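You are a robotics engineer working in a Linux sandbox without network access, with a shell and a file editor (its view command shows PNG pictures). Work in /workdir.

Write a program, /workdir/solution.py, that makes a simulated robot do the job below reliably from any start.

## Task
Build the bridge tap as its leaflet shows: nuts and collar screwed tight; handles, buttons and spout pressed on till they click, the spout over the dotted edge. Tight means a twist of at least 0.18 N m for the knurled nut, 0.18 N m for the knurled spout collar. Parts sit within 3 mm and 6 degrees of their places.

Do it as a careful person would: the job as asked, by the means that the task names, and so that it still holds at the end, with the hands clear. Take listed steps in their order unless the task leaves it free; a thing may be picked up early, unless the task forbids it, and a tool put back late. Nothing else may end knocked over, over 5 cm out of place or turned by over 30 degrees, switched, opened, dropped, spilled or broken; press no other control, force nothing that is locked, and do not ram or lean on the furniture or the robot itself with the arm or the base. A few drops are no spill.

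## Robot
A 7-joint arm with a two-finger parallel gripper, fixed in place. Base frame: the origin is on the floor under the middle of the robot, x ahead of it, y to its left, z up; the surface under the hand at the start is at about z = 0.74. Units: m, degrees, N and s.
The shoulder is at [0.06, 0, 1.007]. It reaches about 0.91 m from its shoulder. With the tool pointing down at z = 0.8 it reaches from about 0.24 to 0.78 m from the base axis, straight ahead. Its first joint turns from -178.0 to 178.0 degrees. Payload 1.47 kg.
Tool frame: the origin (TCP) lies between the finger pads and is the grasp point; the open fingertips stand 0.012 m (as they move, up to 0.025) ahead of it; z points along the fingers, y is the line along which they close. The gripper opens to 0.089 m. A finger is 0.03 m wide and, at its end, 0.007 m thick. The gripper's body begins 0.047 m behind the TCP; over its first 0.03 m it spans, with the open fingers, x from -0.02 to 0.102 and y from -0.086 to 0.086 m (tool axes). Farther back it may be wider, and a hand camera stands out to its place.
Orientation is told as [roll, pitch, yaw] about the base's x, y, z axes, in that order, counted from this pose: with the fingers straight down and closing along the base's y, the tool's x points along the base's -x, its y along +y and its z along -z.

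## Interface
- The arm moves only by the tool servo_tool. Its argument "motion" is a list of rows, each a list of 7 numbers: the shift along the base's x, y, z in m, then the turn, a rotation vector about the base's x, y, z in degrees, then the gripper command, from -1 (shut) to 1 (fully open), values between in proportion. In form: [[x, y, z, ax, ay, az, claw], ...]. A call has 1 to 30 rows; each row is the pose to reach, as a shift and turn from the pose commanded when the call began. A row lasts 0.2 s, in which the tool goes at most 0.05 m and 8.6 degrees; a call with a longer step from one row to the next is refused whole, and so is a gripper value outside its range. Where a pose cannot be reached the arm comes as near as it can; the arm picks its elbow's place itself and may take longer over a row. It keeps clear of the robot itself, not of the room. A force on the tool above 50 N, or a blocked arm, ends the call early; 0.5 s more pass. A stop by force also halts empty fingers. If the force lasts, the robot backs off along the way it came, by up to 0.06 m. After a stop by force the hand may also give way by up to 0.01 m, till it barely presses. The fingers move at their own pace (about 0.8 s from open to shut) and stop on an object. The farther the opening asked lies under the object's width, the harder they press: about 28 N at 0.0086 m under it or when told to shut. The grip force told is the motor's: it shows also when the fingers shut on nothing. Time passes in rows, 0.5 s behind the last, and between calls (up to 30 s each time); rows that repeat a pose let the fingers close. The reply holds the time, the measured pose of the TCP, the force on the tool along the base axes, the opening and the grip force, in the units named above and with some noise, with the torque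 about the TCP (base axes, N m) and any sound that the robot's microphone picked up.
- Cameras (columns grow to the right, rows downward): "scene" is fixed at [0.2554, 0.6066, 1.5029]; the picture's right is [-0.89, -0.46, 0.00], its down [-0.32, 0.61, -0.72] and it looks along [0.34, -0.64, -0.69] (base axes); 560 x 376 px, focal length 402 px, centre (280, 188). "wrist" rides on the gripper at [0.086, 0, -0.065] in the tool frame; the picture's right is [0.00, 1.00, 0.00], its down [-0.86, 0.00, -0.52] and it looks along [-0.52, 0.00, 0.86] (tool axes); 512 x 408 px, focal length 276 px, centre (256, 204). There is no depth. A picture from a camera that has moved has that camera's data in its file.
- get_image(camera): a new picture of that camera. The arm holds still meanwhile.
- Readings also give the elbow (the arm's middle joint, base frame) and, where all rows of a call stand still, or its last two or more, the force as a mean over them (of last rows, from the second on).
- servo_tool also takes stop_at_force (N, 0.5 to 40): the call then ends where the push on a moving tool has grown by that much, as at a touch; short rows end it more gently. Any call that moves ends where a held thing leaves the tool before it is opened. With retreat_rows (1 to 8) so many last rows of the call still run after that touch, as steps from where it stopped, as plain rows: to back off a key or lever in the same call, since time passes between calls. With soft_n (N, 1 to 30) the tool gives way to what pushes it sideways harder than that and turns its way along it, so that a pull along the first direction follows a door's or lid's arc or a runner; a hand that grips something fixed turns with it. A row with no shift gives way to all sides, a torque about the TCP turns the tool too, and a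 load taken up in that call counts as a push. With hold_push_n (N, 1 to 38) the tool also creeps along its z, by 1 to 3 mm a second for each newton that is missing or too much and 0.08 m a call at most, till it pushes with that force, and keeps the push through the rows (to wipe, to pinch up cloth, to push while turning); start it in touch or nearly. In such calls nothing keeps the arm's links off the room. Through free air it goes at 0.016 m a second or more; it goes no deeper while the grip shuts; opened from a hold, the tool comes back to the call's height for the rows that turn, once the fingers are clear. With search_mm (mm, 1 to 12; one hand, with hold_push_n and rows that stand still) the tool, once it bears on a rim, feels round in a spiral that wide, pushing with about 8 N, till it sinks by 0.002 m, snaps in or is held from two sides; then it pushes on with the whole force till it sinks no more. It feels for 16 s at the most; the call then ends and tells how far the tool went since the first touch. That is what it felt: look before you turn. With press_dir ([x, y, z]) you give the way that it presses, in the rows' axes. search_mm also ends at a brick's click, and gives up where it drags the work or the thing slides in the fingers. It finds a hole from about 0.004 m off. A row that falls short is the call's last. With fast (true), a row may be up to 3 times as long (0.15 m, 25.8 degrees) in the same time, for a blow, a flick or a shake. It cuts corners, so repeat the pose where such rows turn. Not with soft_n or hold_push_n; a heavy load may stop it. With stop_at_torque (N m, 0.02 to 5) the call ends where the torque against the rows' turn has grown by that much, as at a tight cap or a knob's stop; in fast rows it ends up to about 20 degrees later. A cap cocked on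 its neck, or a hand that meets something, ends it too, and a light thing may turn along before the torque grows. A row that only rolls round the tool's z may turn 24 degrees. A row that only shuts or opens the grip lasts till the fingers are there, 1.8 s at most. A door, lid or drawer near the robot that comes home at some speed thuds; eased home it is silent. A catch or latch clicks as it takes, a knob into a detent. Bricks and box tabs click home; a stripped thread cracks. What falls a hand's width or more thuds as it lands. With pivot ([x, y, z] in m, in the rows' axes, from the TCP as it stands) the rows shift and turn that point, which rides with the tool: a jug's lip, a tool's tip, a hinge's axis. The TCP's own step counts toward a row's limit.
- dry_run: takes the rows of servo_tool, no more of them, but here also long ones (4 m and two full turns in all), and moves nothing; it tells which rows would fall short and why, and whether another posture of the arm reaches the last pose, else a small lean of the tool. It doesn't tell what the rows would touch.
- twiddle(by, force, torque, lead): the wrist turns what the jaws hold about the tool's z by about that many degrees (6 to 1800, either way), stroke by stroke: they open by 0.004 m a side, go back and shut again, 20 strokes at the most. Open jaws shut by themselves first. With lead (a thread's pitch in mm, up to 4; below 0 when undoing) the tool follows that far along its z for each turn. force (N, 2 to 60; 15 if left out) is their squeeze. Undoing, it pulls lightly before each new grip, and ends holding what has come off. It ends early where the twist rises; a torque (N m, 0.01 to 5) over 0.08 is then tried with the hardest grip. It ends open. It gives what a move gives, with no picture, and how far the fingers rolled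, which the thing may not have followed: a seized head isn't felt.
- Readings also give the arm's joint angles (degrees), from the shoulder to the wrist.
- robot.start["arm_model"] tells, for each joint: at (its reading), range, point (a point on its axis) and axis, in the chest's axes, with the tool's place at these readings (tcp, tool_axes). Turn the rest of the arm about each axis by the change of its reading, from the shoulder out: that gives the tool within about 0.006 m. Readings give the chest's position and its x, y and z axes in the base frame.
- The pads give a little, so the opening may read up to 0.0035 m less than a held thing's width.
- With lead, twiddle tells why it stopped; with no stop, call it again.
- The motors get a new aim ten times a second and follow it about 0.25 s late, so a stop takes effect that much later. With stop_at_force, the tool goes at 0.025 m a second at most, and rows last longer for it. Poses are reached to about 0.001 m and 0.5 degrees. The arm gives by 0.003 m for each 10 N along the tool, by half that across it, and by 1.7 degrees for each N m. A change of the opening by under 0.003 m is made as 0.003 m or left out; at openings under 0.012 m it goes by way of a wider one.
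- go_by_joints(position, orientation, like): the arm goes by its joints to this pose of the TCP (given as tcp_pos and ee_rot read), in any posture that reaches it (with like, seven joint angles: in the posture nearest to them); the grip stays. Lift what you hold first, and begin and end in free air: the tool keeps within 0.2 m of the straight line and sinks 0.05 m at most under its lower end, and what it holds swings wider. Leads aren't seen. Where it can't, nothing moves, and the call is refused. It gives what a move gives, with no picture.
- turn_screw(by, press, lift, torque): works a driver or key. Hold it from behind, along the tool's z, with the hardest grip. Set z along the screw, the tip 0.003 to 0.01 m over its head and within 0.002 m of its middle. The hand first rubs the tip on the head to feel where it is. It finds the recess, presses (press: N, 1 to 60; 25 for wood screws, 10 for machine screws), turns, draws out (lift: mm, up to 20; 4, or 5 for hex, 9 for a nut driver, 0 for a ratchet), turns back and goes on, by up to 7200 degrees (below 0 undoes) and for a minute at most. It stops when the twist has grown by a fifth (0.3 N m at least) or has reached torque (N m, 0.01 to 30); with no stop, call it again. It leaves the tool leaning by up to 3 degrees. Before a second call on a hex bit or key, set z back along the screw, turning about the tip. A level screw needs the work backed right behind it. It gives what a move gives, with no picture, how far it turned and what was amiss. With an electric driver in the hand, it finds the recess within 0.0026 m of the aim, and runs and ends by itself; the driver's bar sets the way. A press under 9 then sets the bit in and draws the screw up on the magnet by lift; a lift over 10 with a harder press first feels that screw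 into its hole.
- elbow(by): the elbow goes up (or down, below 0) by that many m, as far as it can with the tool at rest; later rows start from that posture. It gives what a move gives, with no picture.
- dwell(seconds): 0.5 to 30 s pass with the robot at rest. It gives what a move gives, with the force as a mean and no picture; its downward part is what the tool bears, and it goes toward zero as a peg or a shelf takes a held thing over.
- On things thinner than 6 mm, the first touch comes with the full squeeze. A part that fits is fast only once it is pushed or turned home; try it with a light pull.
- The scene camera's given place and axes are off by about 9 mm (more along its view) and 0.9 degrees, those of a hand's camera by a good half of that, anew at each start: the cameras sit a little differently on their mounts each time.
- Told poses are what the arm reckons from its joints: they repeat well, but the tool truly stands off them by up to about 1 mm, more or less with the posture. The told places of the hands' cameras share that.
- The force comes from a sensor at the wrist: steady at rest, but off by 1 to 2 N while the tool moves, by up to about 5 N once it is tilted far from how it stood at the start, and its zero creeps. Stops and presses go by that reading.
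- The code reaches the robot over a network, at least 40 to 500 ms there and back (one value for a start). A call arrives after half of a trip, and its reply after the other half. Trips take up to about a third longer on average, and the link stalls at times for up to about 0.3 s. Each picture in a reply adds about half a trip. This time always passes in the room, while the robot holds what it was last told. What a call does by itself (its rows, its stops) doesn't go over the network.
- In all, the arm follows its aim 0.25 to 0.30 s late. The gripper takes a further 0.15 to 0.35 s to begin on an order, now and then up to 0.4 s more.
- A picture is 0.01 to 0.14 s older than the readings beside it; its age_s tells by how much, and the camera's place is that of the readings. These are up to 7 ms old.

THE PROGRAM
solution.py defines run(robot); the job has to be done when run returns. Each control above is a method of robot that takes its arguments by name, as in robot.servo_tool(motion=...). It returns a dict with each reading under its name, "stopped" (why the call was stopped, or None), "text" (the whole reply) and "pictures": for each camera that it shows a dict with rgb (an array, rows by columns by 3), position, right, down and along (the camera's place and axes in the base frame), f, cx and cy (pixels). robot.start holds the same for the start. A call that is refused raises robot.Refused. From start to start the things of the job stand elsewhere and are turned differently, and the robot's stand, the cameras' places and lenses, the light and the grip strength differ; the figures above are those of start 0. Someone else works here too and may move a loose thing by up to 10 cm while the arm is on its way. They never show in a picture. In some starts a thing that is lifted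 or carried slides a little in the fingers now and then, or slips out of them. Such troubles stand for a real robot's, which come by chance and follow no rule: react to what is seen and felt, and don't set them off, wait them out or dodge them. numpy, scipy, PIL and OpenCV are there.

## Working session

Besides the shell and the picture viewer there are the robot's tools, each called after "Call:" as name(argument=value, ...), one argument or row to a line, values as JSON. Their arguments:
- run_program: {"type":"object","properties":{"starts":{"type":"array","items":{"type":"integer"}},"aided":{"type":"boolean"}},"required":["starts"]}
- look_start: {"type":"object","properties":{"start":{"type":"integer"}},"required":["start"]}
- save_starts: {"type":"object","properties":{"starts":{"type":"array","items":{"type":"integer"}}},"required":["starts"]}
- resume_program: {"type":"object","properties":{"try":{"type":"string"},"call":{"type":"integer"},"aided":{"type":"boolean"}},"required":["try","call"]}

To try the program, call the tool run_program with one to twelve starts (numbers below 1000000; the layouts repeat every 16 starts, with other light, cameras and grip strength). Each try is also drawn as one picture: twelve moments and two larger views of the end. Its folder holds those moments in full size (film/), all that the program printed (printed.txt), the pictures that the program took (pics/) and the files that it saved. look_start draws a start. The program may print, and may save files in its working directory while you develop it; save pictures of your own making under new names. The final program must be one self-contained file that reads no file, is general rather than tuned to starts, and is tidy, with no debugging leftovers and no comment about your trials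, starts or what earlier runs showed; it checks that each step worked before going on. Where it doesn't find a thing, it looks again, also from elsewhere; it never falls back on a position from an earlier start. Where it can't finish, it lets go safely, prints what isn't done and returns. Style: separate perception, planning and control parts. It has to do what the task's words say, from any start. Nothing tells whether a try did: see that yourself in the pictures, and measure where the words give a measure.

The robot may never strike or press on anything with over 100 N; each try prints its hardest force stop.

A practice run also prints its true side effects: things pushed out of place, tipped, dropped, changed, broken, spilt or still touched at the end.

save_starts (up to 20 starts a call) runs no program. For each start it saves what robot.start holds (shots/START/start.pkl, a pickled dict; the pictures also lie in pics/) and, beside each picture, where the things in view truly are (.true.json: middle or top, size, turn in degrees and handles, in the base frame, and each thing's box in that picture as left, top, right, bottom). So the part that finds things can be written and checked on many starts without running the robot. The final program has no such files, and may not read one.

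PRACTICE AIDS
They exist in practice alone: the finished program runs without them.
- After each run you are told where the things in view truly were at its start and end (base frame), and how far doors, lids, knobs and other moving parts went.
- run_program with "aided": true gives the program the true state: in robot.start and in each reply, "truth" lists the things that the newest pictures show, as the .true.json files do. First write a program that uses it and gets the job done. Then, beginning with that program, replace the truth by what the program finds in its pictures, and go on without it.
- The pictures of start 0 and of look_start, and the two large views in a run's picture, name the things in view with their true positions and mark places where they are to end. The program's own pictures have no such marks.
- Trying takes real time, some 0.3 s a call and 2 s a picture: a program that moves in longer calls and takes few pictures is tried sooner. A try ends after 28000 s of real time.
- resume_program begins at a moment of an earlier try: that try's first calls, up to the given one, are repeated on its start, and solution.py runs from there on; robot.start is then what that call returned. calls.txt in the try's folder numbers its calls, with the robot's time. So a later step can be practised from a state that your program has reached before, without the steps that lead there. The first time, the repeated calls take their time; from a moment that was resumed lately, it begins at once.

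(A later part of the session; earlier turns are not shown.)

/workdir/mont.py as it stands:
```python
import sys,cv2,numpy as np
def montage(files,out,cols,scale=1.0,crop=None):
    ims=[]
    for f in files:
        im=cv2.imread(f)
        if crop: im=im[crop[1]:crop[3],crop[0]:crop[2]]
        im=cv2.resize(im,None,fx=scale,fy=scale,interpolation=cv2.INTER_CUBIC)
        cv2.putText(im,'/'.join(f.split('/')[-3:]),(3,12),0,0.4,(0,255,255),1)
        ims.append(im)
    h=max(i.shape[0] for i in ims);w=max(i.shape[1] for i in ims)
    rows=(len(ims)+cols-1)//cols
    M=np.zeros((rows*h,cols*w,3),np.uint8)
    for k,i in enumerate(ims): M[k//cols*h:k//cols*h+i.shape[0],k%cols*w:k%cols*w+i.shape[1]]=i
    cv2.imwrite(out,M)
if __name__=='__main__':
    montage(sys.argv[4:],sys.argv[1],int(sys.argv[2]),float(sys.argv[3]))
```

View /workdir/v/a.png

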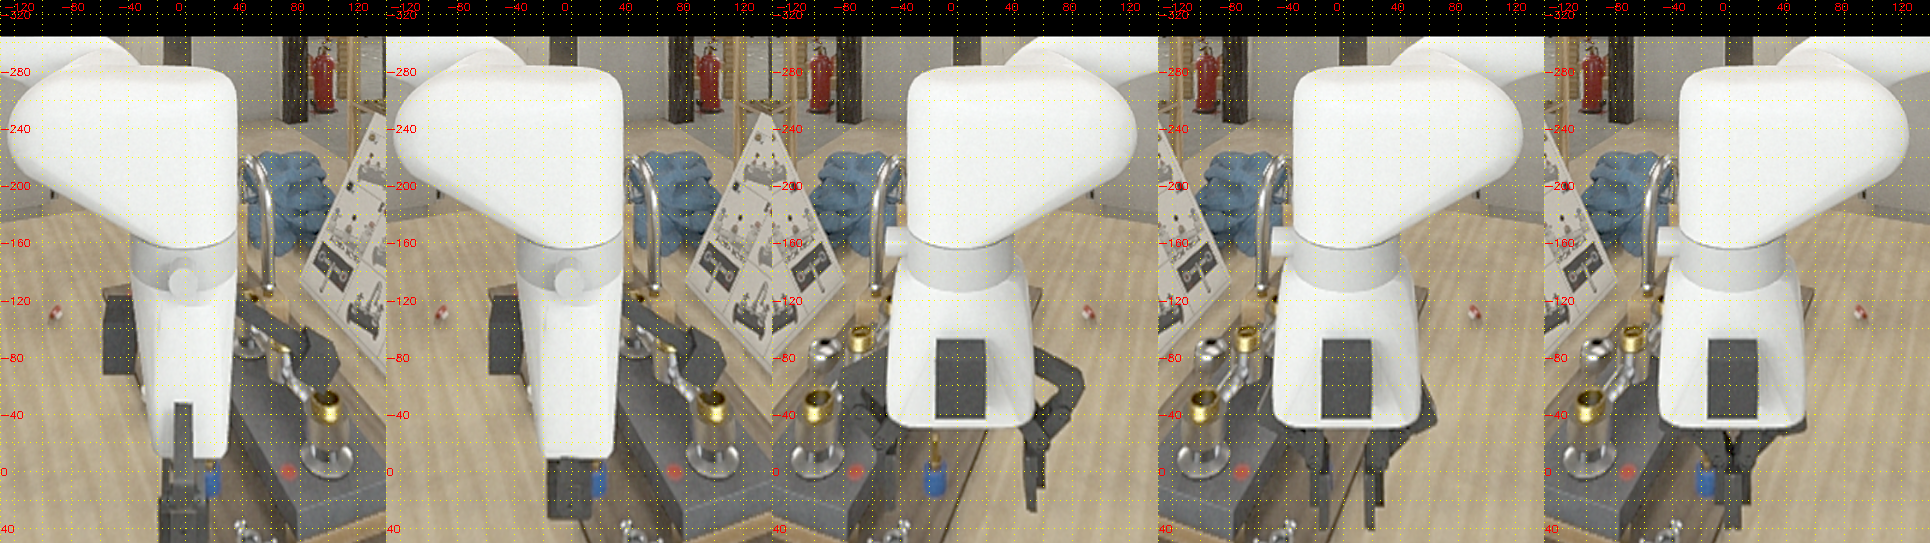

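```bash
cd /workdir; ls; ls runs; wc -l dev/*.py
```

```text
dev
mont.py
pics
runs
shots
solution.py
start0
v
002_start1
003_start0
004_start0
006_start0
007_start2
008_start2
009_start2
010_start2
011_start2
012_start2
013_start2
014_start9
   35 dev/ba.py
   32 dev/exp.py
   16 dev/handov.py
   29 dev/lib0.py
   96 dev/lib1.py
   13 dev/rect.py
  221 total
```

```bash
cd /workdir; cat dev/lib1.py; cat dev/exp.py
```

```text
import numpy as np, os, sys, pickle, time
from scipy.spatial.transform import Rotation as Rot
np.set_printoptions(precision=4,suppress=True,linewidth=170)
R0=np.diag([-1.,1,-1])
def rot(rpy): return Rot.from_euler('xyz',rpy,degrees=True).as_matrix()@R0
def rpy(R): return Rot.from_matrix(R@R0).as_euler('xyz',degrees=True)
CAM=np.array([0.0863,0,-0.0646]); ALONG=np.array([-0.517,0,0.856])
def skew(w): return np.array([[0,-w[2],w[1]],[w[2],0,-w[0]],[-w[1],w[0],0]])
class Kin:
    def __init__(s,st):
        m=st['arm_model']; ch=np.array(st['chest position'])
        s.at=np.radians(m['at']); s.lim=np.radians(m['range']); s.w=np.array(m['axis']); s.w/=np.linalg.norm(s.w,axis=1)[:,None]
        s.q=np.array(m['point'])+ch; s.p0=np.array(m['tcp'])+ch; s.R0=Rot.from_matrix(np.array(m['tool_axes']).T).as_matrix()
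        s.K=[skew(w) for w in s.w]
    def fk(s,q):
        q=np.atleast_2d(q); n=len(q); R=np.tile(np.eye(3),(n,1,1)); t=np.zeros((n,3)); W=[];Q=[]
        for i in range(7):
            W.append(R@s.w[i]); Q.append(R@s.q[i]+t)
            a=(q[:,i]-s.at[i])[:,None,None]; E=np.eye(3)+np.sin(a)*s.K[i]+(1-np.cos(a))*(s.K[i]@s.K[i])
            R=R@E; t=Q[-1]-R@s.q[i]
        return R@s.p0+t,R@s.R0,np.stack(W,1),np.stack(Q,1)
    def ik(s,p,R,seed=None):
        p=np.atleast_2d(p); R=R.reshape(-1,3,3); n=len(p)
        if seed is None:
            q=np.tile(np.radians([0,35,0,80,0,65,0.]),(n,1)); q[:,0]=np.arctan2(p[:,1],p[:,0]-.06)
            _,Rq,_,_=s.fk(q); M=Rq.transpose(0,2,1)@R; q[:,6]=np.arctan2(M[:,1,0]-M[:,0,1],M[:,0,0]+M[:,1,1])
        else: q=np.tile(seed,(n,1)).astype(float)
        for it in range(40):
            pp,Rq,W,Q=s.fk(q); e=np.c_[p-pp,0.3*Rot.from_matrix(R@Rq.transpose(0,2,1)).as_rotvec()]
            J=np.concatenate([np.cross(W,pp[:,None]-Q),0.3*W],2).transpose(0,2,1); J[:,:,2]=0
            dq=(J.transpose(0,2,1)@np.linalg.solve(J@J.transpose(0,2,1)+2e-4*np.eye(6),e[...,None]))[...,0]
            q+=dq*np.minimum(1,0.4/(np.abs(dq).max(1,keepdims=True)+1e-9)); q[:,3]=np.maximum(q[:,3],np.radians(28))
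        q[:,6]=(q[:,6]+np.pi)%(2*np.pi)-np.pi
        ok=(np.linalg.norm(e,axis=1)<1e-3)&((q>s.lim[:,0]+.1)&(q<s.lim[:,1]-.1)).all(1)
        return q,ok
class A:
    def __init__(s,r):
        s.r=r; s.last=r.start; s.sync(); s.g=1; s.shots=[]
        if 'arm_model' in r.start: s.k=Kin(r.start)
        else: s.k=Kin(pickle.load(open('/workdir/shots/0/start.pkl','rb')))
        s.truth=r.start.get('truth'); s.g=float(np.clip(r.start['gripper_width']/0.0889*2-1,-1,1))
        if r.start['grasp_force']>5: s.g=-1
    def rows(s,poses,g=None,v=False,**kw):
        g=s.g if g is None else g; s.g=g
        for i in range(0,len(poses),30):
            ch=poses[i:i+30]
            rows=[list(p-s.p)+list(Rot.from_matrix(R@s.R.T).as_rotvec(degrees=True))+[float(g)] for p,R in ch]
            s.last=s.r.servo_tool(motion=rows,**kw); s.p,s.R=np.array(ch[-1][0],float),ch[-1][1]
            bad=s.last['stopped'] or 'out of reach' in s.last['text']
            if bad or kw.get('hold_push_n') or kw.get('soft_n'): s.sync()
            if v or bad: s.show()
            if bad: break
        return s.last
    def move(s,p=None,R=None,g=None,step=0.04,hold=0,v=False,turn=8,**kw):
        R=s.R if R is None else R; p=s.p if p is None else np.array(p,float)
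        d=p-s.p; rv=Rot.from_matrix(R@s.R.T).as_rotvec()
        n=int(max(1,np.ceil(np.linalg.norm(d)/step),np.ceil(np.degrees(np.linalg.norm(rv))/turn)))
        P=[(s.p+d*k/n,Rot.from_rotvec(rv*k/n).as_matrix()@s.R) for k in range(1,n+1)]
        return s.rows(P+[P[-1]]*hold,g,v,**kw)
    def fix(s):
        P=[];R=[]
        for i in range(5):
            s.move(hold=1); P.append(s.last['tcp_pos']); R.append(rot(s.last['ee_rot']))
        s.p=np.mean(P[1:],0); s.R=Rot.from_matrix(R[1:]).mean().as_matrix(); s.P=np.array(P)
    def by(s,d,**kw): return s.move(s.p+np.array(d),**kw)
    @property
    def q(s): return np.radians(s.last['joint angles'])
    def go(s,p,R,**kw):
        p=np.array(p,float); q1,ok=s.k.ik(p,R)
        if not ok[0]: print('no ik',p,rpy(R)); return False
        q0=s.k.ik(s.p,s.R)[0][0]; q0[6]+=2*np.pi*np.round((s.q[6]-q0[6])/2/np.pi); q1=q1[0]
        for n in range(1,200):
            t=np.arange(n+1)[:,None]/n; pp,RR,_,_=s.k.fk(q0+(q1-q0)*t); pp=s.p+(p-s.p)*t
            if np.linalg.norm(p-s.p)/n<0.04 and np.degrees(Rot.from_matrix(RR[1:]@RR[:-1].transpose(0,2,1)).magnitude().max())<7.5: break
        RR[-1]=R; s.rows(list(zip(pp[1:],RR[1:]))+[(p,R)],**kw)
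        s.dq=np.degrees(s.q-q1); return True
    def joints(s,p,R):
        q,ok=s.k.ik(np.array(p,float),R)
        s.last=s.r.go_by_joints(position=list(map(float,p)),orientation=list(map(float,rpy(R))),like=list(map(float,np.degrees(q[0])))); s.p=np.array(p,float); s.R=R; s.dq=np.degrees(s.q-q[0])
    def sync(s): s.p=np.array(s.last['tcp_pos']); s.R=rot(s.last['ee_rot'])
    def show(s,tag=''):
        print(tag,' | '.join(l for l in s.last['text'].split('\n') if not l.startswith(('chest','elbow','joint'))).replace('gripper_width','w').replace('wrist_torque','tq').replace('grasp_force','gf').replace('time_s','t').replace('tcp_pos','p').replace('ee_rot','r').replace('the force on the tool changed by as much as was asked; the commanded pose now lies on the row\'s line, as far along as the tool got','TOUCH').replace('the tool went since the first touch','went'))
    def grip(s,w,v=False): return s.move(g=float(np.clip(w/0.0889*2-1,-1,1)),v=v)
    def pic(s,cam='wrist',tag=''):
        r=s.r.get_image(camera=cam); s.truth=r.get('truth')
        s.shots.append(dict(r['pictures'][cam],cam=cam,tag=tag,truth=r.get('truth'),last={k:v for k,v in s.last.items() if k not in('text','truth','pictures')},p=s.p.copy(),R=s.R.copy())); return s.shots[-1]
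    def look(s,t,r,d,tag='',along=ALONG):
        R=rot(r)
        if s.go(np.array(t)-R@along*d-R@CAM,R): return s.pic(tag=tag)
    def save(s): pickle.dump(s.shots,open('shots.pkl','wb'))
    def tr(s,name,near=None,pic=True):
        if pic: s.pic('scene')
        L=[t for t in s.truth if name in t['name']]
        if near is not None: L=sorted(L,key=lambda t:np.linalg.norm(np.array(t['centre'][:2])-near[:2]))[:1]
        for t in L: print('   TRUE',t['name'],t['centre'],'yaw',t['yaw'],'tilt',t['tilt'],t['foot_top_z'])
        return L
from lib1 import *
def tip(w): return 0.0591+0.055*np.sqrt(1-((w/2-0.009)/0.055)**2)+0.061-0.15
H=1.02
def pick(a,xy,zt,w,yaw=90,dbl=True):
    x,y=xy[:2]; z=zt+tip(w)
    if a.p[2]<H: a.move([a.p[0],a.p[1],H])
    a.fix()
    r=np.hypot(x-.06,y); k=min(1,0.6/r)
    a.go([.06+(x-.06)*k,y*k,H],rot([0,0,yaw+90*dbl])); a.grip(w+0.012); a.move([x,y,0.86]); a.move([x,y,z],step=0.02,hold=1)
    if dbl:
        a.grip(0); a.grip(w+0.012); a.by([0,0,.04]); a.move(R=rot([0,0,yaw]),turn=20);a.move([x,y,z],step=0.02,hold=1)
    a.grip(0,v=True); a.move([x,y,0.86],step=0.02); a.move([.06+(x-.06)*k,y*k,H])
def over(a,xy,z,yaw=90):
    a.go([xy[0],xy[1],H],rot([0,0,yaw])); a.move([xy[0],xy[1],z],step=0.03,hold=2)
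def f(a,t=''): print(t,a.last['time_s'],a.p,a.last['tcp_pos'],a.last['ee_rot'],a.last.get('mean force',a.last['force']),a.last['wrist_torque'],a.last['gripper_width'],a.last['stopped'] or '',[l for l in a.last['text'].split('\n') if 'ound' in l or 'click' in l or 'heard' in l] or '')
KP=np.array([1500,1500,1000,1000,1000,800,800.])
def give(a,F):
    p,R,W,Q=a.k.fk(a.q); J=np.c_[np.cross(W[0],p[0]-Q[0]),W[0]].T
    d=J@((J[:3].T@F)/KP); z=R[0][:,2]; d[:3]+=0.00015*F+0.00015*z*(z@F); return d
def touch(a,dz,F=3,step=0.002):
    p0,R=a.p.copy(),a.R; a.move(p0+[0,0,dz],step=step,stop_at_force=F) if False else None
    n=int(np.ceil(abs(dz)/step)); rows=[[0,0,dz*k/n,0,0,0,a.g] for k in range(1,n+1)]
    a.last=a.r.servo_tool(motion=rows,stop_at_force=F); a.p=p0+[0,0,dz]
    if a.last['stopped']: a.p[2]=a.last['tcp_pos'][2]
    f(a,'touch')
def press(a,Fs,name=None,dst=None):
    p0,R0=a.p.copy(),a.R
    for F in Fs:
        d=give(a,np.array([0,0,-F])); p=np.r_[p0[:2],a.last['tcp_pos'][2]]
        a.move(p+d[:3],Rot.from_rotvec(d[3:]).as_matrix()@R0,step=0.003,hold=3); f(a,'F%d'%F)
        if name: a.tr(name,dst)
    a.move(np.r_[p0[:2],a.last['tcp_pos'][2]],R0,step=0.006,hold=2); f(a,'relax')
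```

View /workdir/start0/pics/000_scene.png

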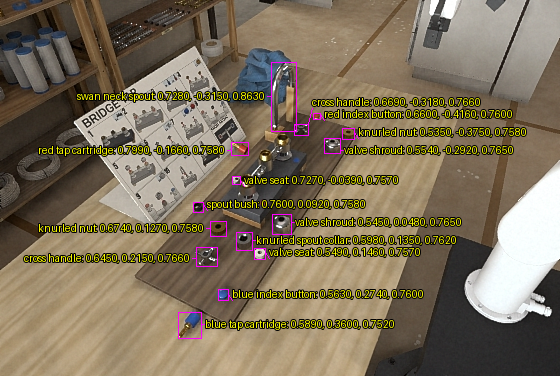

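View /workdir/start0/pics/000_wrist.png

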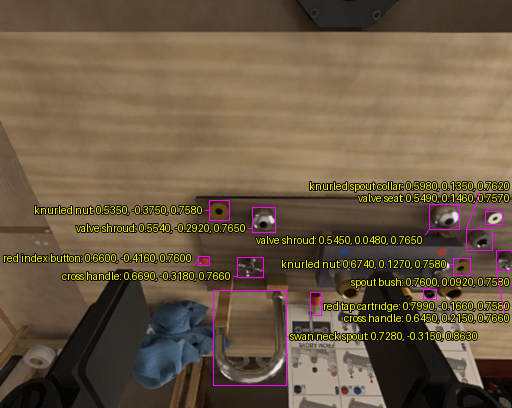

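```bash
cd /workdir; cat > dev/lay.py <<'E'
import json,glob,numpy as np,sys
for s in map(int,sys.argv[1:]):
    T={}
    for f in glob.glob(f'shots/{s}/pics/*scene*.true.json'):
        j=json.load(open(f)); j=j if isinstance(j,list) else j.get('things',j)
        for t in j: T[(t['name'],tuple(t['centre']))]=t
    b=[t for t in T.values() if t['name']=='tap body'][0]; a=np.radians(b['yaw']+90); c,sn=np.cos(a),np.sin(a)
    out=[]
    for t in sorted(T.values(),key=lambda t:t['name']):
        if t['name'] in('tap body','tap kit board','swan neck spout'): continue
        d=np.array(t['centre'][:2])-b['centre'][:2]; x,y=c*d[0]+sn*d[1],-sn*d[0]+c*d[1]; r=np.hypot(t['centre'][0]-.06,t['centre'][1])
        n=''.join(w[0] for w in t['name'].split()[:-1] if w in('red','blue'))+t['name'].split()[-1][:4]
        out.append(f"{n}({x*1e3:.0f},{y*1e3:.0f}"+(f" T{t['tilt']:.0f}" if t['tilt']>3 else '')+(f" R{r*1e3:.0f}" if r>.70 else '')+")")
    print(s,b['centre'][:2],b['yaw'],' '.join(out))
E
python3 dev/lay.py $(seq 0 15)
```

```text
Traceback (most recent call last):
  File "/workdir/dev/lay.py", line 7, in <module>
    b=[t for t in T.values() if t['name']=='tap body'][0]; a=np.radians(b['yaw']+90); c,sn=np.cos(a),np.sin(a)
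      ~~~~~~~~~~~~~~~~~~~~~~~~~~~~~~~~~~~~~~~~~~~~~~~~^^^
IndexError: list index out of range
```

```bash
cd /workdir; python3 - <<'E'
import pickle,numpy as np
s=pickle.load(open('shots/0/start.pkl','rb'))
print(s.keys()); print(s['arm_model']); print(s['text'])
for k,v in s['pictures']['wrist'].items():
    if k!='rgb': print(k,v)
for i in [0,1,2,3,4,5,6,7,8,9,10,11,12,13,14,15,16,23,26,1000,999999]:
    s=pickle.load(open(f'shots/{i}/start.pkl','rb')); print(i,s['tcp_pos'],s['ee_rot'],s['joint angles'],s['chest position'],s['pictures']['wrist']['f'],np.round(s['pictures']['scene']['position'],2), round(s['pictures']['scene']['f']))
E
```

```text
dict_keys(['stopped', 'text', 'time_s', 'tcp_pos', 'ee_rot', 'force', 'wrist_torque', 'gripper_width', 'grasp_force', 'joint angles', 'elbow', 'chest position', 'chest axes', 'pictures', 'arm_model'])
{'at': [-20.56, -11.1, -22.62, 100.67, -4.23, 89.71, 137.22], 'range': [[-175.0, 175.0], [-116.0, 118.0], [-175.0, 175.0], [-3.0, 181.0], [-175.0, 175.0], [-95.0, 178.0], [-175.0, 175.0]], 'point': [[0.06, 0.0, 0.0], [0.06, 0.0, 0.0], [0.0072, 0.0198, 0.2875], [0.0446, -0.0158, 0.2968], [0.2925, -0.2529, 0.3718], [0.2925, -0.2529, 0.3718], [0.3482, -0.3044, 0.2746]], 'axis': [[0.0, 0.0, 1.0], [0.3512, 0.9363, 0.0], [-0.1803, 0.0676, 0.9813], [0.6776, 0.7317, 0.0741], [0.7341, -0.6791, -0.0069], [0.6791, 0.7341, 0.0003], [-0.0012, 0.0015, -1.0]], 'slides': [False, False, False, False, False, False, False], 'tcp': [0.348, -0.3042, 0.1248], 'tool_axes': [[-1.0, -0.0002, 0.0012], [-0.0002, 1.0, 0.0015], [-0.0012, 0.0015, -1.0]]}
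time_s: 0.0
tcp_pos: [0.3481, -0.3042, 1.1317]
ee_rot: [0.1, 0.1, 0.0]
force: [0.0, 0.0, 0.0]
wrist_torque: [0.0, 0.0, 0.0]
gripper_width: 0.0888
grasp_force: 0.1
joint angles: [-20.6, -11.1, -22.6, 100.7, -4.2, 89.7, 137.2]
elbow: [0.045, -0.016, 1.3039]
chest position: [-0.0, 0.0, 1.0069]
chest axes: [[1.0, -0.0004, 0.0], [0.0004, 1.0, 0.0], [0.0, 0.0, 1.0]]
position [ 0.2612 -0.3044  1.1966]
right [8.0e-04 1.0e+00 2.9e-03]
down [ 0.857  -0.0022  0.5152]
along [ 0.5152  0.002  -0.857 ]
f 275.9
cx 256.0
cy 204.0
age_s 0.102
0 [0.3481, -0.3042, 1.1317] [0.1, 0.1, 0.0] [-20.6, -11.1, -22.6, 100.7, -4.2, 89.7, 137.2] [-0.0, 0.0, 1.0069] 275.9 [0.26 0.61 1.5 ] 402
1 [0.4202, -0.0397, 1.073] [0.0, 0.0, 0.0] [-79.8, -44.2, 49.8, 119.4, 32.1, 92.3, 141.9] [-0.0002, 0.0001, 1.0072] 275.9 [0.18 0.48 1.55] 427
2 [0.4683, -0.0814, 1.0393] [0.0, 0.0, -0.1] [-45.7, -14.3, 30.7, 117.7, 7.5, 74.8, 162.4] [-0.0001, -0.0, 1.0069] 275.9 [ 0.13 -0.5   1.54] 415
3 [0.4192, -0.2521, 1.0464] [0.0, 0.0, 0.0] [-37.4, -7.9, 2.2, 112.5, 0.3, 75.4, 144.7] [-0.0, -0.0, 1.0071] 275.9 [0.36 0.68 1.39] 396
4 [0.3745, 0.1152, 1.1207] [0.1, -0.1, 0.0] [68.7, -34.2, -32.9, 116.3, -17.8, 93.2, -140.5] [0.0001, -0.0001, 1.0071] 275.9 [-0.2  -0.92  1.54] 516
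5 [0.3835, 0.0815, 1.1012] [0.1, 0.0, 0.1] [81.2, -44.6, -42.3, 119.0, -28.3, 96.2, -135.2] [0.0, 0.0002, 1.007] 275.9 [ 0.1  -0.9   1.84] 516
6 [0.4129, -0.2573, 1.1193] [0.0, 0.1, 0.2] [-39.0, -7.2, 2.7, 99.8, 0.3, 87.4, 143.4] [0.0, -0.0, 1.0069] 275.9 [0.4  0.69 1.42] 422
7 [0.2463, -0.3095, 1.1342] [0.0, 0.0, 0.0] [-59.7, -21.0, 0.5, 110.3, 0.2, 90.7, 120.9] [-0.0001, 0.0002, 1.0071] 275.9 [-0.58 -0.94  1.57] 516
8 [0.3587, 0.1562, 1.1192] [0.0, 0.0, 0.0] [65.2, -30.4, -26.4, 116.5, -13.0, 91.2, -138.3] [-0.0001, 0.0001, 1.007] 275.9 [0.37 0.5  1.57] 470
9 [0.3647, 0.1043, 1.1376] [0.0, 0.0, 0.0] [73.7, -38.0, -34.3, 114.3, -20.6, 98.0, -137.6] [-0.0001, -0.0, 1.007] 275.9 [0.29 0.66 1.34] 454
10 [0.3089, 0.4089, 1.1207] [0.0, 0.0, 0.0] [57.7, 1.1, 1.0, 90.3, 0.0, 88.5, -121.4] [0.0, 0.0001, 1.0068] 275.9 [1.01 0.78 1.96] 516
11 [0.36, 0.2911, 1.1101] [0.1, -0.1, -0.1] [41.1, -11.3, 2.7, 105.5, 0.5, 85.7, -136.3] [-0.0, -0.0001, 1.0072] 275.9 [ 0.22 -0.67  1.58] 466
12 [0.3983, 0.2361, 1.1335] [0.0, 0.0, 0.0] [45.4, -11.6, -9.1, 101.7, -1.8, 89.7, -143.5] [-0.0, 0.0001, 1.007] 275.9 [ 0.25 -0.45  1.63] 392
13 [0.3792, 0.0983, 1.0753] [0.0, 0.0, -0.1] [68.4, -37.7, -36.2, 124.6, -21.2, 87.5, -140.7] [-0.0, 0.0001, 1.007] 275.9 [-0.09 -0.95  1.53] 516
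14 [0.3997, 0.0828, 1.0545] [0.0, 0.0, -0.1] [84.8, -46.6, -48.6, 124.4, -33.0, 90.5, -133.3] [0.0, 0.0, 1.0069] 275.9 [ 0.35 -0.53  1.62] 427
15 [0.4437, 0.1327, 1.0361] [0.0, 0.0, -0.1] [90.7, -31.5, -57.4, 119.0, -26.5, 80.3, -137.5] [-0.0001, 0.0001, 1.0071] 275.9 [0.19 1.   1.59] 516
16 [0.4022, -0.051, 1.0916] [0.0, 0.0, 0.0] [-93.6, -56.4, 48.2, 117.2, 39.8, 103.9, 129.5] [0.0001, -0.0001, 1.0069] 275.9 [0.41 0.58 1.59] 362
23 [0.4521, -0.2359, 1.0477] [0.0, 0.0, 0.0] [-33.2, -4.3, 2.1, 108.4, 0.1, 75.9, 148.8] [0.0001, -0.0001, 1.0069] 275.9 [-0.28 -0.86  1.38] 406
26 [0.3963, -0.2383, 1.0982] [0.0, 0.0, 0.0] [-40.0, -12.6, 4.1, 108.7, 0.9, 83.9, 143.9] [0.0001, 0.0002, 1.0069] 275.9 [ 1.14 -0.76  1.67] 516
1000 [0.4247, -0.0853, 1.0958] [0.1, -0.1, 0.0] [-94.4, -45.7, 52.1, 113.1, 34.9, 97.5, 132.8] [-0.0001, -0.0001, 1.0069] 275.9 [0.19 0.56 1.91] 516
999999 [0.4288, -0.09, 1.0614] [0.0, 0.0, -0.1] [-92.3, -44.8, 54.4, 118.4, 34.9, 91.3, 133.4] [-0.0001, 0.0001, 1.0071] 275.9 [0.33 0.65 1.51] 394
```

```bash
cd /workdir; ls shots/0 shots/0/pics; head -c 700 shots/0/pics/*scene*.true.json; ls runs/014_start9 runs/012_start2 | head -40
```

```text
shots/0:
pics
start.pkl

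shots/0/pics:
000_scene.json
000_scene.png
000_scene.true.json
000_wrist.json
000_wrist.png
000_wrist.true.json
{"time_s": 0.0, "things": [{"name": "valve seat", "centre": [0.549, 0.146, 0.757], "size": [0.024, 0.024, 0.01], "yaw": -179.0, "tilt": 0, "foot_top_z": [0.752, 0.762], "box": [254, 248, 265, 259]}, {"name": "red tap cartridge", "centre": [0.799, -0.166, 0.758], "size": [0.024, 0.024, 0.054], "yaw": 110.0, "tilt": 75, "foot_top_z": [0.735, 0.78], "box": [231, 142, 248, 155]}, {"name": "valve shroud", "centre": [0.545, 0.048, 0.765], "size": [0.044, 0.044, 0.027], "yaw": 19.0, "tilt": 0, "foot_top_z": [0.752, 0.779], "box": [272, 214, 291, 234]}, {"name": "valve seat", "centre": [0.727, -0.039, 0.757], "size": [0.024, 0.024, 0.01], "yaw": -33.0, "tilt": 0, "foot_top_z": [0.752, 0.762], "box":runs/012_start2:
calls.txt
film
film.png
log.txt
pics
printed.txt
shots.pkl
solution.py

runs/014_start9:
calls.txt
film
film.png
log.txt
pics
printed.txt
shots.pkl
solution.py
```

```bash
cd /workdir; cat > dev/lay.py <<'E'
import json,glob,numpy as np,sys
for s in map(int,sys.argv[1:]):
    T={}
    for f in glob.glob(f'shots/{s}/pics/*.true.json'):
        j=json.load(open(f))['things']
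        for t in j: T[(t['name'],tuple(t['centre']))]=t
    b=[t for t in T.values() if t['name']=='tap body']
    if not b: print(s,'no body'); continue
    b=b[0]; a=np.radians(b['yaw']+90); c,sn=np.cos(a),np.sin(a)
    out=[]
    for t in sorted(T.values(),key=lambda t:t['name']):
        if t['name'] in('tap body','tap kit board','swan neck spout'): continue
        d=np.array(t['centre'][:2])-b['centre'][:2]; x,y=c*d[0]+sn*d[1],-sn*d[0]+c*d[1]; r=np.hypot(t['centre'][0]-.06,t['centre'][1])
        n=''.join(w[0] for w in t['name'].split()[:-1] if w in('red','blue'))+t['name'].split()[-1][:4]
        out.append(f"{n}({x*1e3:.0f},{y*1e3:.0f}"+(f" T{t['tilt']:.0f}" if t['tilt']>3 else '')+(f" R{r*1e3:.0f}" if r>.70 else '')+")")
    print(s,b['centre'][:2],b['yaw'],' '.join(out))
E
python3 dev/lay.py $(seq 0 15)
```

```text
0 no body
1 [0.64, -0.05] -90.0 bbutt(-123,158) bcart(34,273) hand(4,360) hand(-34,-192) nut(-122,97) nut(-72,-353) coll(85,275 R702) rbutt(46,-360 R748) rcart(161,-34 T69 R746) bush(122,149 R709) seat(-94,-17) seat(99,48) shro(-138,302 T23) shro(-73,-271)
2 [0.64, -0.05] -90.0 bbutt(-122,157) bcart(-121,292) hand(6,329) hand(5,-265) nut(-74,355) nut(-107,18) coll(-112,227) rbutt(-116,-290) rcart(-61,-236) bush(148,175 R739) seat(-43,262) seat(-43,-172) shro(-16,180) shro(94,-9)
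3 [0.64, -0.05] -90.0 bbutt(20,335) bcart(-170,177 T90) hand(11,233) hand(-55,-258) nut(-133,299 T32) nut(-131,-348 T37) coll(-64,395 T90) rbutt(-47,-367) rcart(95,-34) bush(145,258 R754) seat(-65,209) seat(47,-295 R716) shro(-115,-88) shro(-76,-179)
4 no body
5 no body
6 [0.64, -0.05] -90.0 bbutt(-35,164) bcart(-122,228) hand(-124,-4) hand(5,-265) nut(-131,319 T35) nut(-37,-376 T38) coll(0,382 T28) rbutt(-96,-328) rcart(-74,-218) bush(98,256 R709) seat(42,191) seat(84,-16) shro(-111,100) shro(149,-61 R737)
7 [0.417, -0.488] -135.0 bbutt(-171,324 T180) bcart(-83,420 T90) hand(5,265) hand(5,-265 R701) nut(-79,315) nut(-30,-375 T36 R735) coll(86,275 R707) rbutt(-160,-102 T180) rcart(-19,-185) bush(86,137) seat(-114,197) seat(46,-155) shro(-16,185) shro(124,77 R721)
8 no body
9 no body
10 no body
11 no body
12 no body
13 no body
14 [0.64, -0.05] -90.0 bbutt(-41,325) bcart(62,271) hand(5,265) hand(156,-263 R800) nut(-99,374 T40) nut(-99,-302) coll(-108,313) rbutt(20,-335 R713) rcart(-1,-216) bush(120,174 R711) seat(-102,-32) seat(108,-26) shro(41,186) shro(134,-111 T30 R732)
15 [0.64, 0.05] -90.0 bbutt(-152,245 T180) bcart(-116,134) hand(5,265) hand(-32,-294) nut(-84,347) nut(-72,-366) coll(-10,339) rbutt(46,-324) rcart(149,-244 R754) bush(134,240 T50 R771) seat(30,186) seat(-83,-61) shro(-134,5 T31) shro(98,-44)
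```

```bash
cd /workdir; python3 - <<'E'
import re
s=open('dev/lay.py').read()
s=s.replace("""    if not b: print(s,'no body'); continue
    b=b[0];""","""    B={0:(.64,-.05,-90),4:(.64,-.15,-90),13:(.64,-.15,-90),5:(.64,-.25,-90),8:(.64,0,-90),9:(.64,0,-90),11:(.69,-.1,-90),10:(.61,.2,90),12:(.64,-.05,-90)}
    b=b[0] if b else dict(centre=list(B[s][:2]),yaw=B[s][2])
    pass;""")
open('dev/lay.py','w').write(s)
E
python3 dev/lay.py 0 4 5 8 9 10 11 12 13
python3 mont.py v/a.png 4 0.75 $(for i in 2 4 5 7 8 10 11 12 ; do echo shots/$i/pics/000_scene.png; done)
```

```text
0 [0.64, -0.05] -90 bbutt(-77,324) bcart(-51,410 T90) hand(5,265) hand(29,-268) nut(34,177) nut(-105,-325) coll(-42,185) rbutt(20,-366 R730) rcart(159,-116 T75 R757) bush(120,142 R706) seat(-91,196) seat(87,11) shro(-95,98) shro(-86,-242)
4 [0.64, -0.15] -90 bbutt(-29,409 T180) bcart(-31,212) hand(-104,174) hand(142,-141 T56 R778) nut(-112,324) nut(-100,-366 R705) coll(85,275) rbutt(-113,-116) rcart(114,-68 R727) bush(74,213) seat(16,172) seat(-69,-265) shro(-118,53) shro(-10,-166)
5 [0.64, -0.25] -90 bbutt(20,335) bcart(4,191) hand(5,265) hand(25,-241 R779) nut(-53,351) nut(-120,-321 R733) coll(85,275) rbutt(-116,-103) rcart(-85,-176) bush(96,141) seat(-85,211) seat(-84,42) shro(-137,149 T25) shro(123,-149 R808)
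8 [0.64, 0] -90 bbutt(35,255) bcart(-100,247) hand(-106,5) hand(7,-280) nut(-30,258) nut(-120,-120) coll(85,275 R720) rbutt(-105,-184) rcart(28,-194) bush(95,113) seat(-101,153) seat(157,-59 R739) shro(5,185) shro(142,-276 T20 R773)
9 [0.64, 0] -90 bbutt(24,191) bcart(-100,27) hand(-98,119) hand(2,-197) nut(25,260) nut(-50,-350) coll(-46,243) rbutt(-203,-332 T50) rcart(-89,-300) bush(157,121 T180 R747) seat(-119,-116) seat(-75,-180) shro(-140,240 T22) shro(108,-101)
10 [0.61, 0.2] 90 bbutt(-131,379 R704) bcart(-172,158 T90 R723) hand(-44,261) hand(5,-265 R716) nut(-132,326 T33) nut(-109,-347 R856) coll(7,330) rbutt(49,-319 R721) rcart(-9,-208) bush(111,225) leaf(266,-93) seat(62,273) seat(105,-148) shro(-98,62) shro(-81,-187 R740)
11 [0.69, -0.1] -90 bbutt(-183,256 T50) bcart(-108,362) hand(5,265) hand(-83,-262) nut(-109,29) nut(-48,-379 T30 R754) coll(-136,133 T29) rbutt(-105,-320) rcart(-54,-198) bush(60,214) seat(-145,187 T180) seat(-51,-156) shro(-2,173) shro(149,-129 R812)
12 [0.64, -0.05] -90 bbutt(-102,137) bcart(-124,-26) hand(17,364) hand(-71,-241) nut(-66,295) nut(-134,-155 T29) coll(-89,230) rbutt(-41,-330) rcart(103,-24) bush(114,204 R711) seat(-107,27) seat(156,17 R737) shro(91,276 R708) shro(169,-256 R809)
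13 [0.64, -0.15] -90 bbutt(-69,162) bcart(-100,33) hand(-118,326) hand(-56,-237) nut(-133,219 T30) nut(-91,-126) coll(41,273) rbutt(-120,-225) rcart(83,-74) bush(95,250) seat(-23,299) seat(-8,-172) shro(28,211) shro(111,-151 R754)
```

View /workdir/v/a.png

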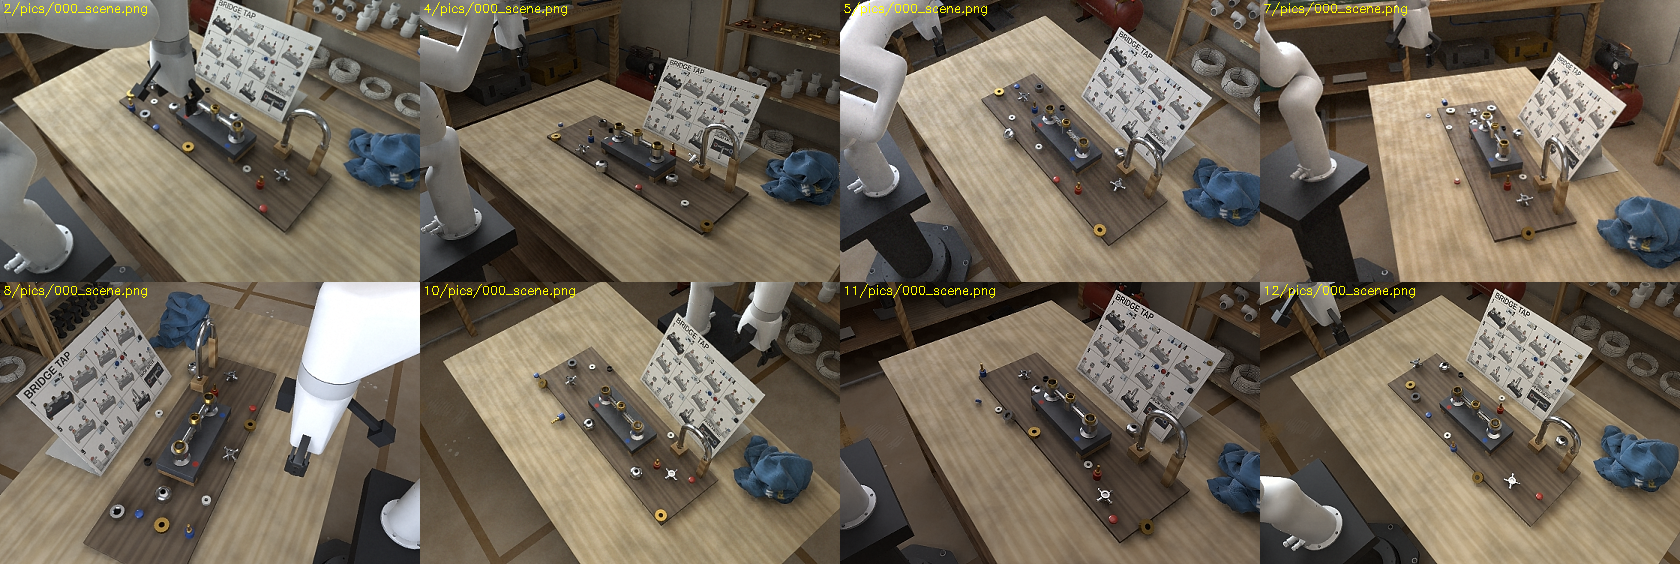

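```bash
cd /workdir; python3 - <<'E'
import pickle,numpy as np
s=pickle.load(open('runs/004_start0/shots.pkl','rb'))
print(type(s),len(s)); x=s[3]; print(type(x), x.keys() if hasattr(x,'keys') else [type(y) for y in x])
if hasattr(x,'keys'): print({k:v for k,v in x.items() if k not in('pictures','truth','rgb')})
E
head -20 runs/014_start9/calls.txt | cut -c1-250; cat runs/014_start9/printed.txt | head; cat dev/rect.py; ls runs/014_start9/pics | head -5
```

```text
<class 'list'> 21
<class 'dict'> dict_keys(['stopped', 'text', 'taken', 'truth', 'pictures'])
{'stopped': None, 'text': 'taken', 'taken': ''}
1 1.1 s servo_tool
2 4.9 s go_by_joints
3 5.8 s servo_tool
4 7.3 s servo_tool
5 7.6 s get_image
6 8.6 s go_by_joints
7 10.5 s servo_tool
8 12.1 s servo_tool
9 12.3 s get_image
10 15.1 s go_by_joints
11 17.0 s servo_tool
12 18.5 s servo_tool
13 18.7 s get_image
14 19.8 s go_by_joints
15 21.5 s servo_tool
16 23.0 s servo_tool
17 23.3 s get_image
18 24.3 s go_by_joints
19 25.6 s servo_tool
20 27.2 s servo_tool
import sys; sys.path.insert(0,'/workdir/dev')
from ba import *
def rect(s,x,o,u,v,w,h,res):
    C,R=pose(s,x); o,u,v=map(np.array,(o,u,v))
    a,b=np.meshgrid(np.arange(-w,w,res),np.arange(h,-h,-res)); P=(o+a[...,None]*u+b[...,None]*v-C)@R
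    im=cv2.remap(s['rgb'],(P[...,0]/P[...,2]*s['f']+255.5).astype('f4'),(P[...,1]/P[...,2]*s['f']+203.5).astype('f4'),cv2.INTER_CUBIC)
    im=(255*(im/255.)**0.75).astype('u1')
    for t in np.arange(-0.2,0.2,0.005):
        c=int(round((t+w)/res)); r=int(round((h-t)/res)); L=10 if round(t*1000)%10==0 else 5
        cv2.line(im,(c,0),(c,L),(255,255,0)); cv2.line(im,(0,r),(L,r),(255,255,0))
        if round(t*1000)%10==0:
            cv2.putText(im,'%d'%round(t*1000),(c-8,22),0,0.35,(255,255,0)); cv2.putText(im,'%d'%round(t*1000),(12,r+4),0,0.35,(255,255,0))
    return im[...,::-1]
000_scene.json
000_scene.png
000_wrist.json
000_wrist.png
006_scene.json
```

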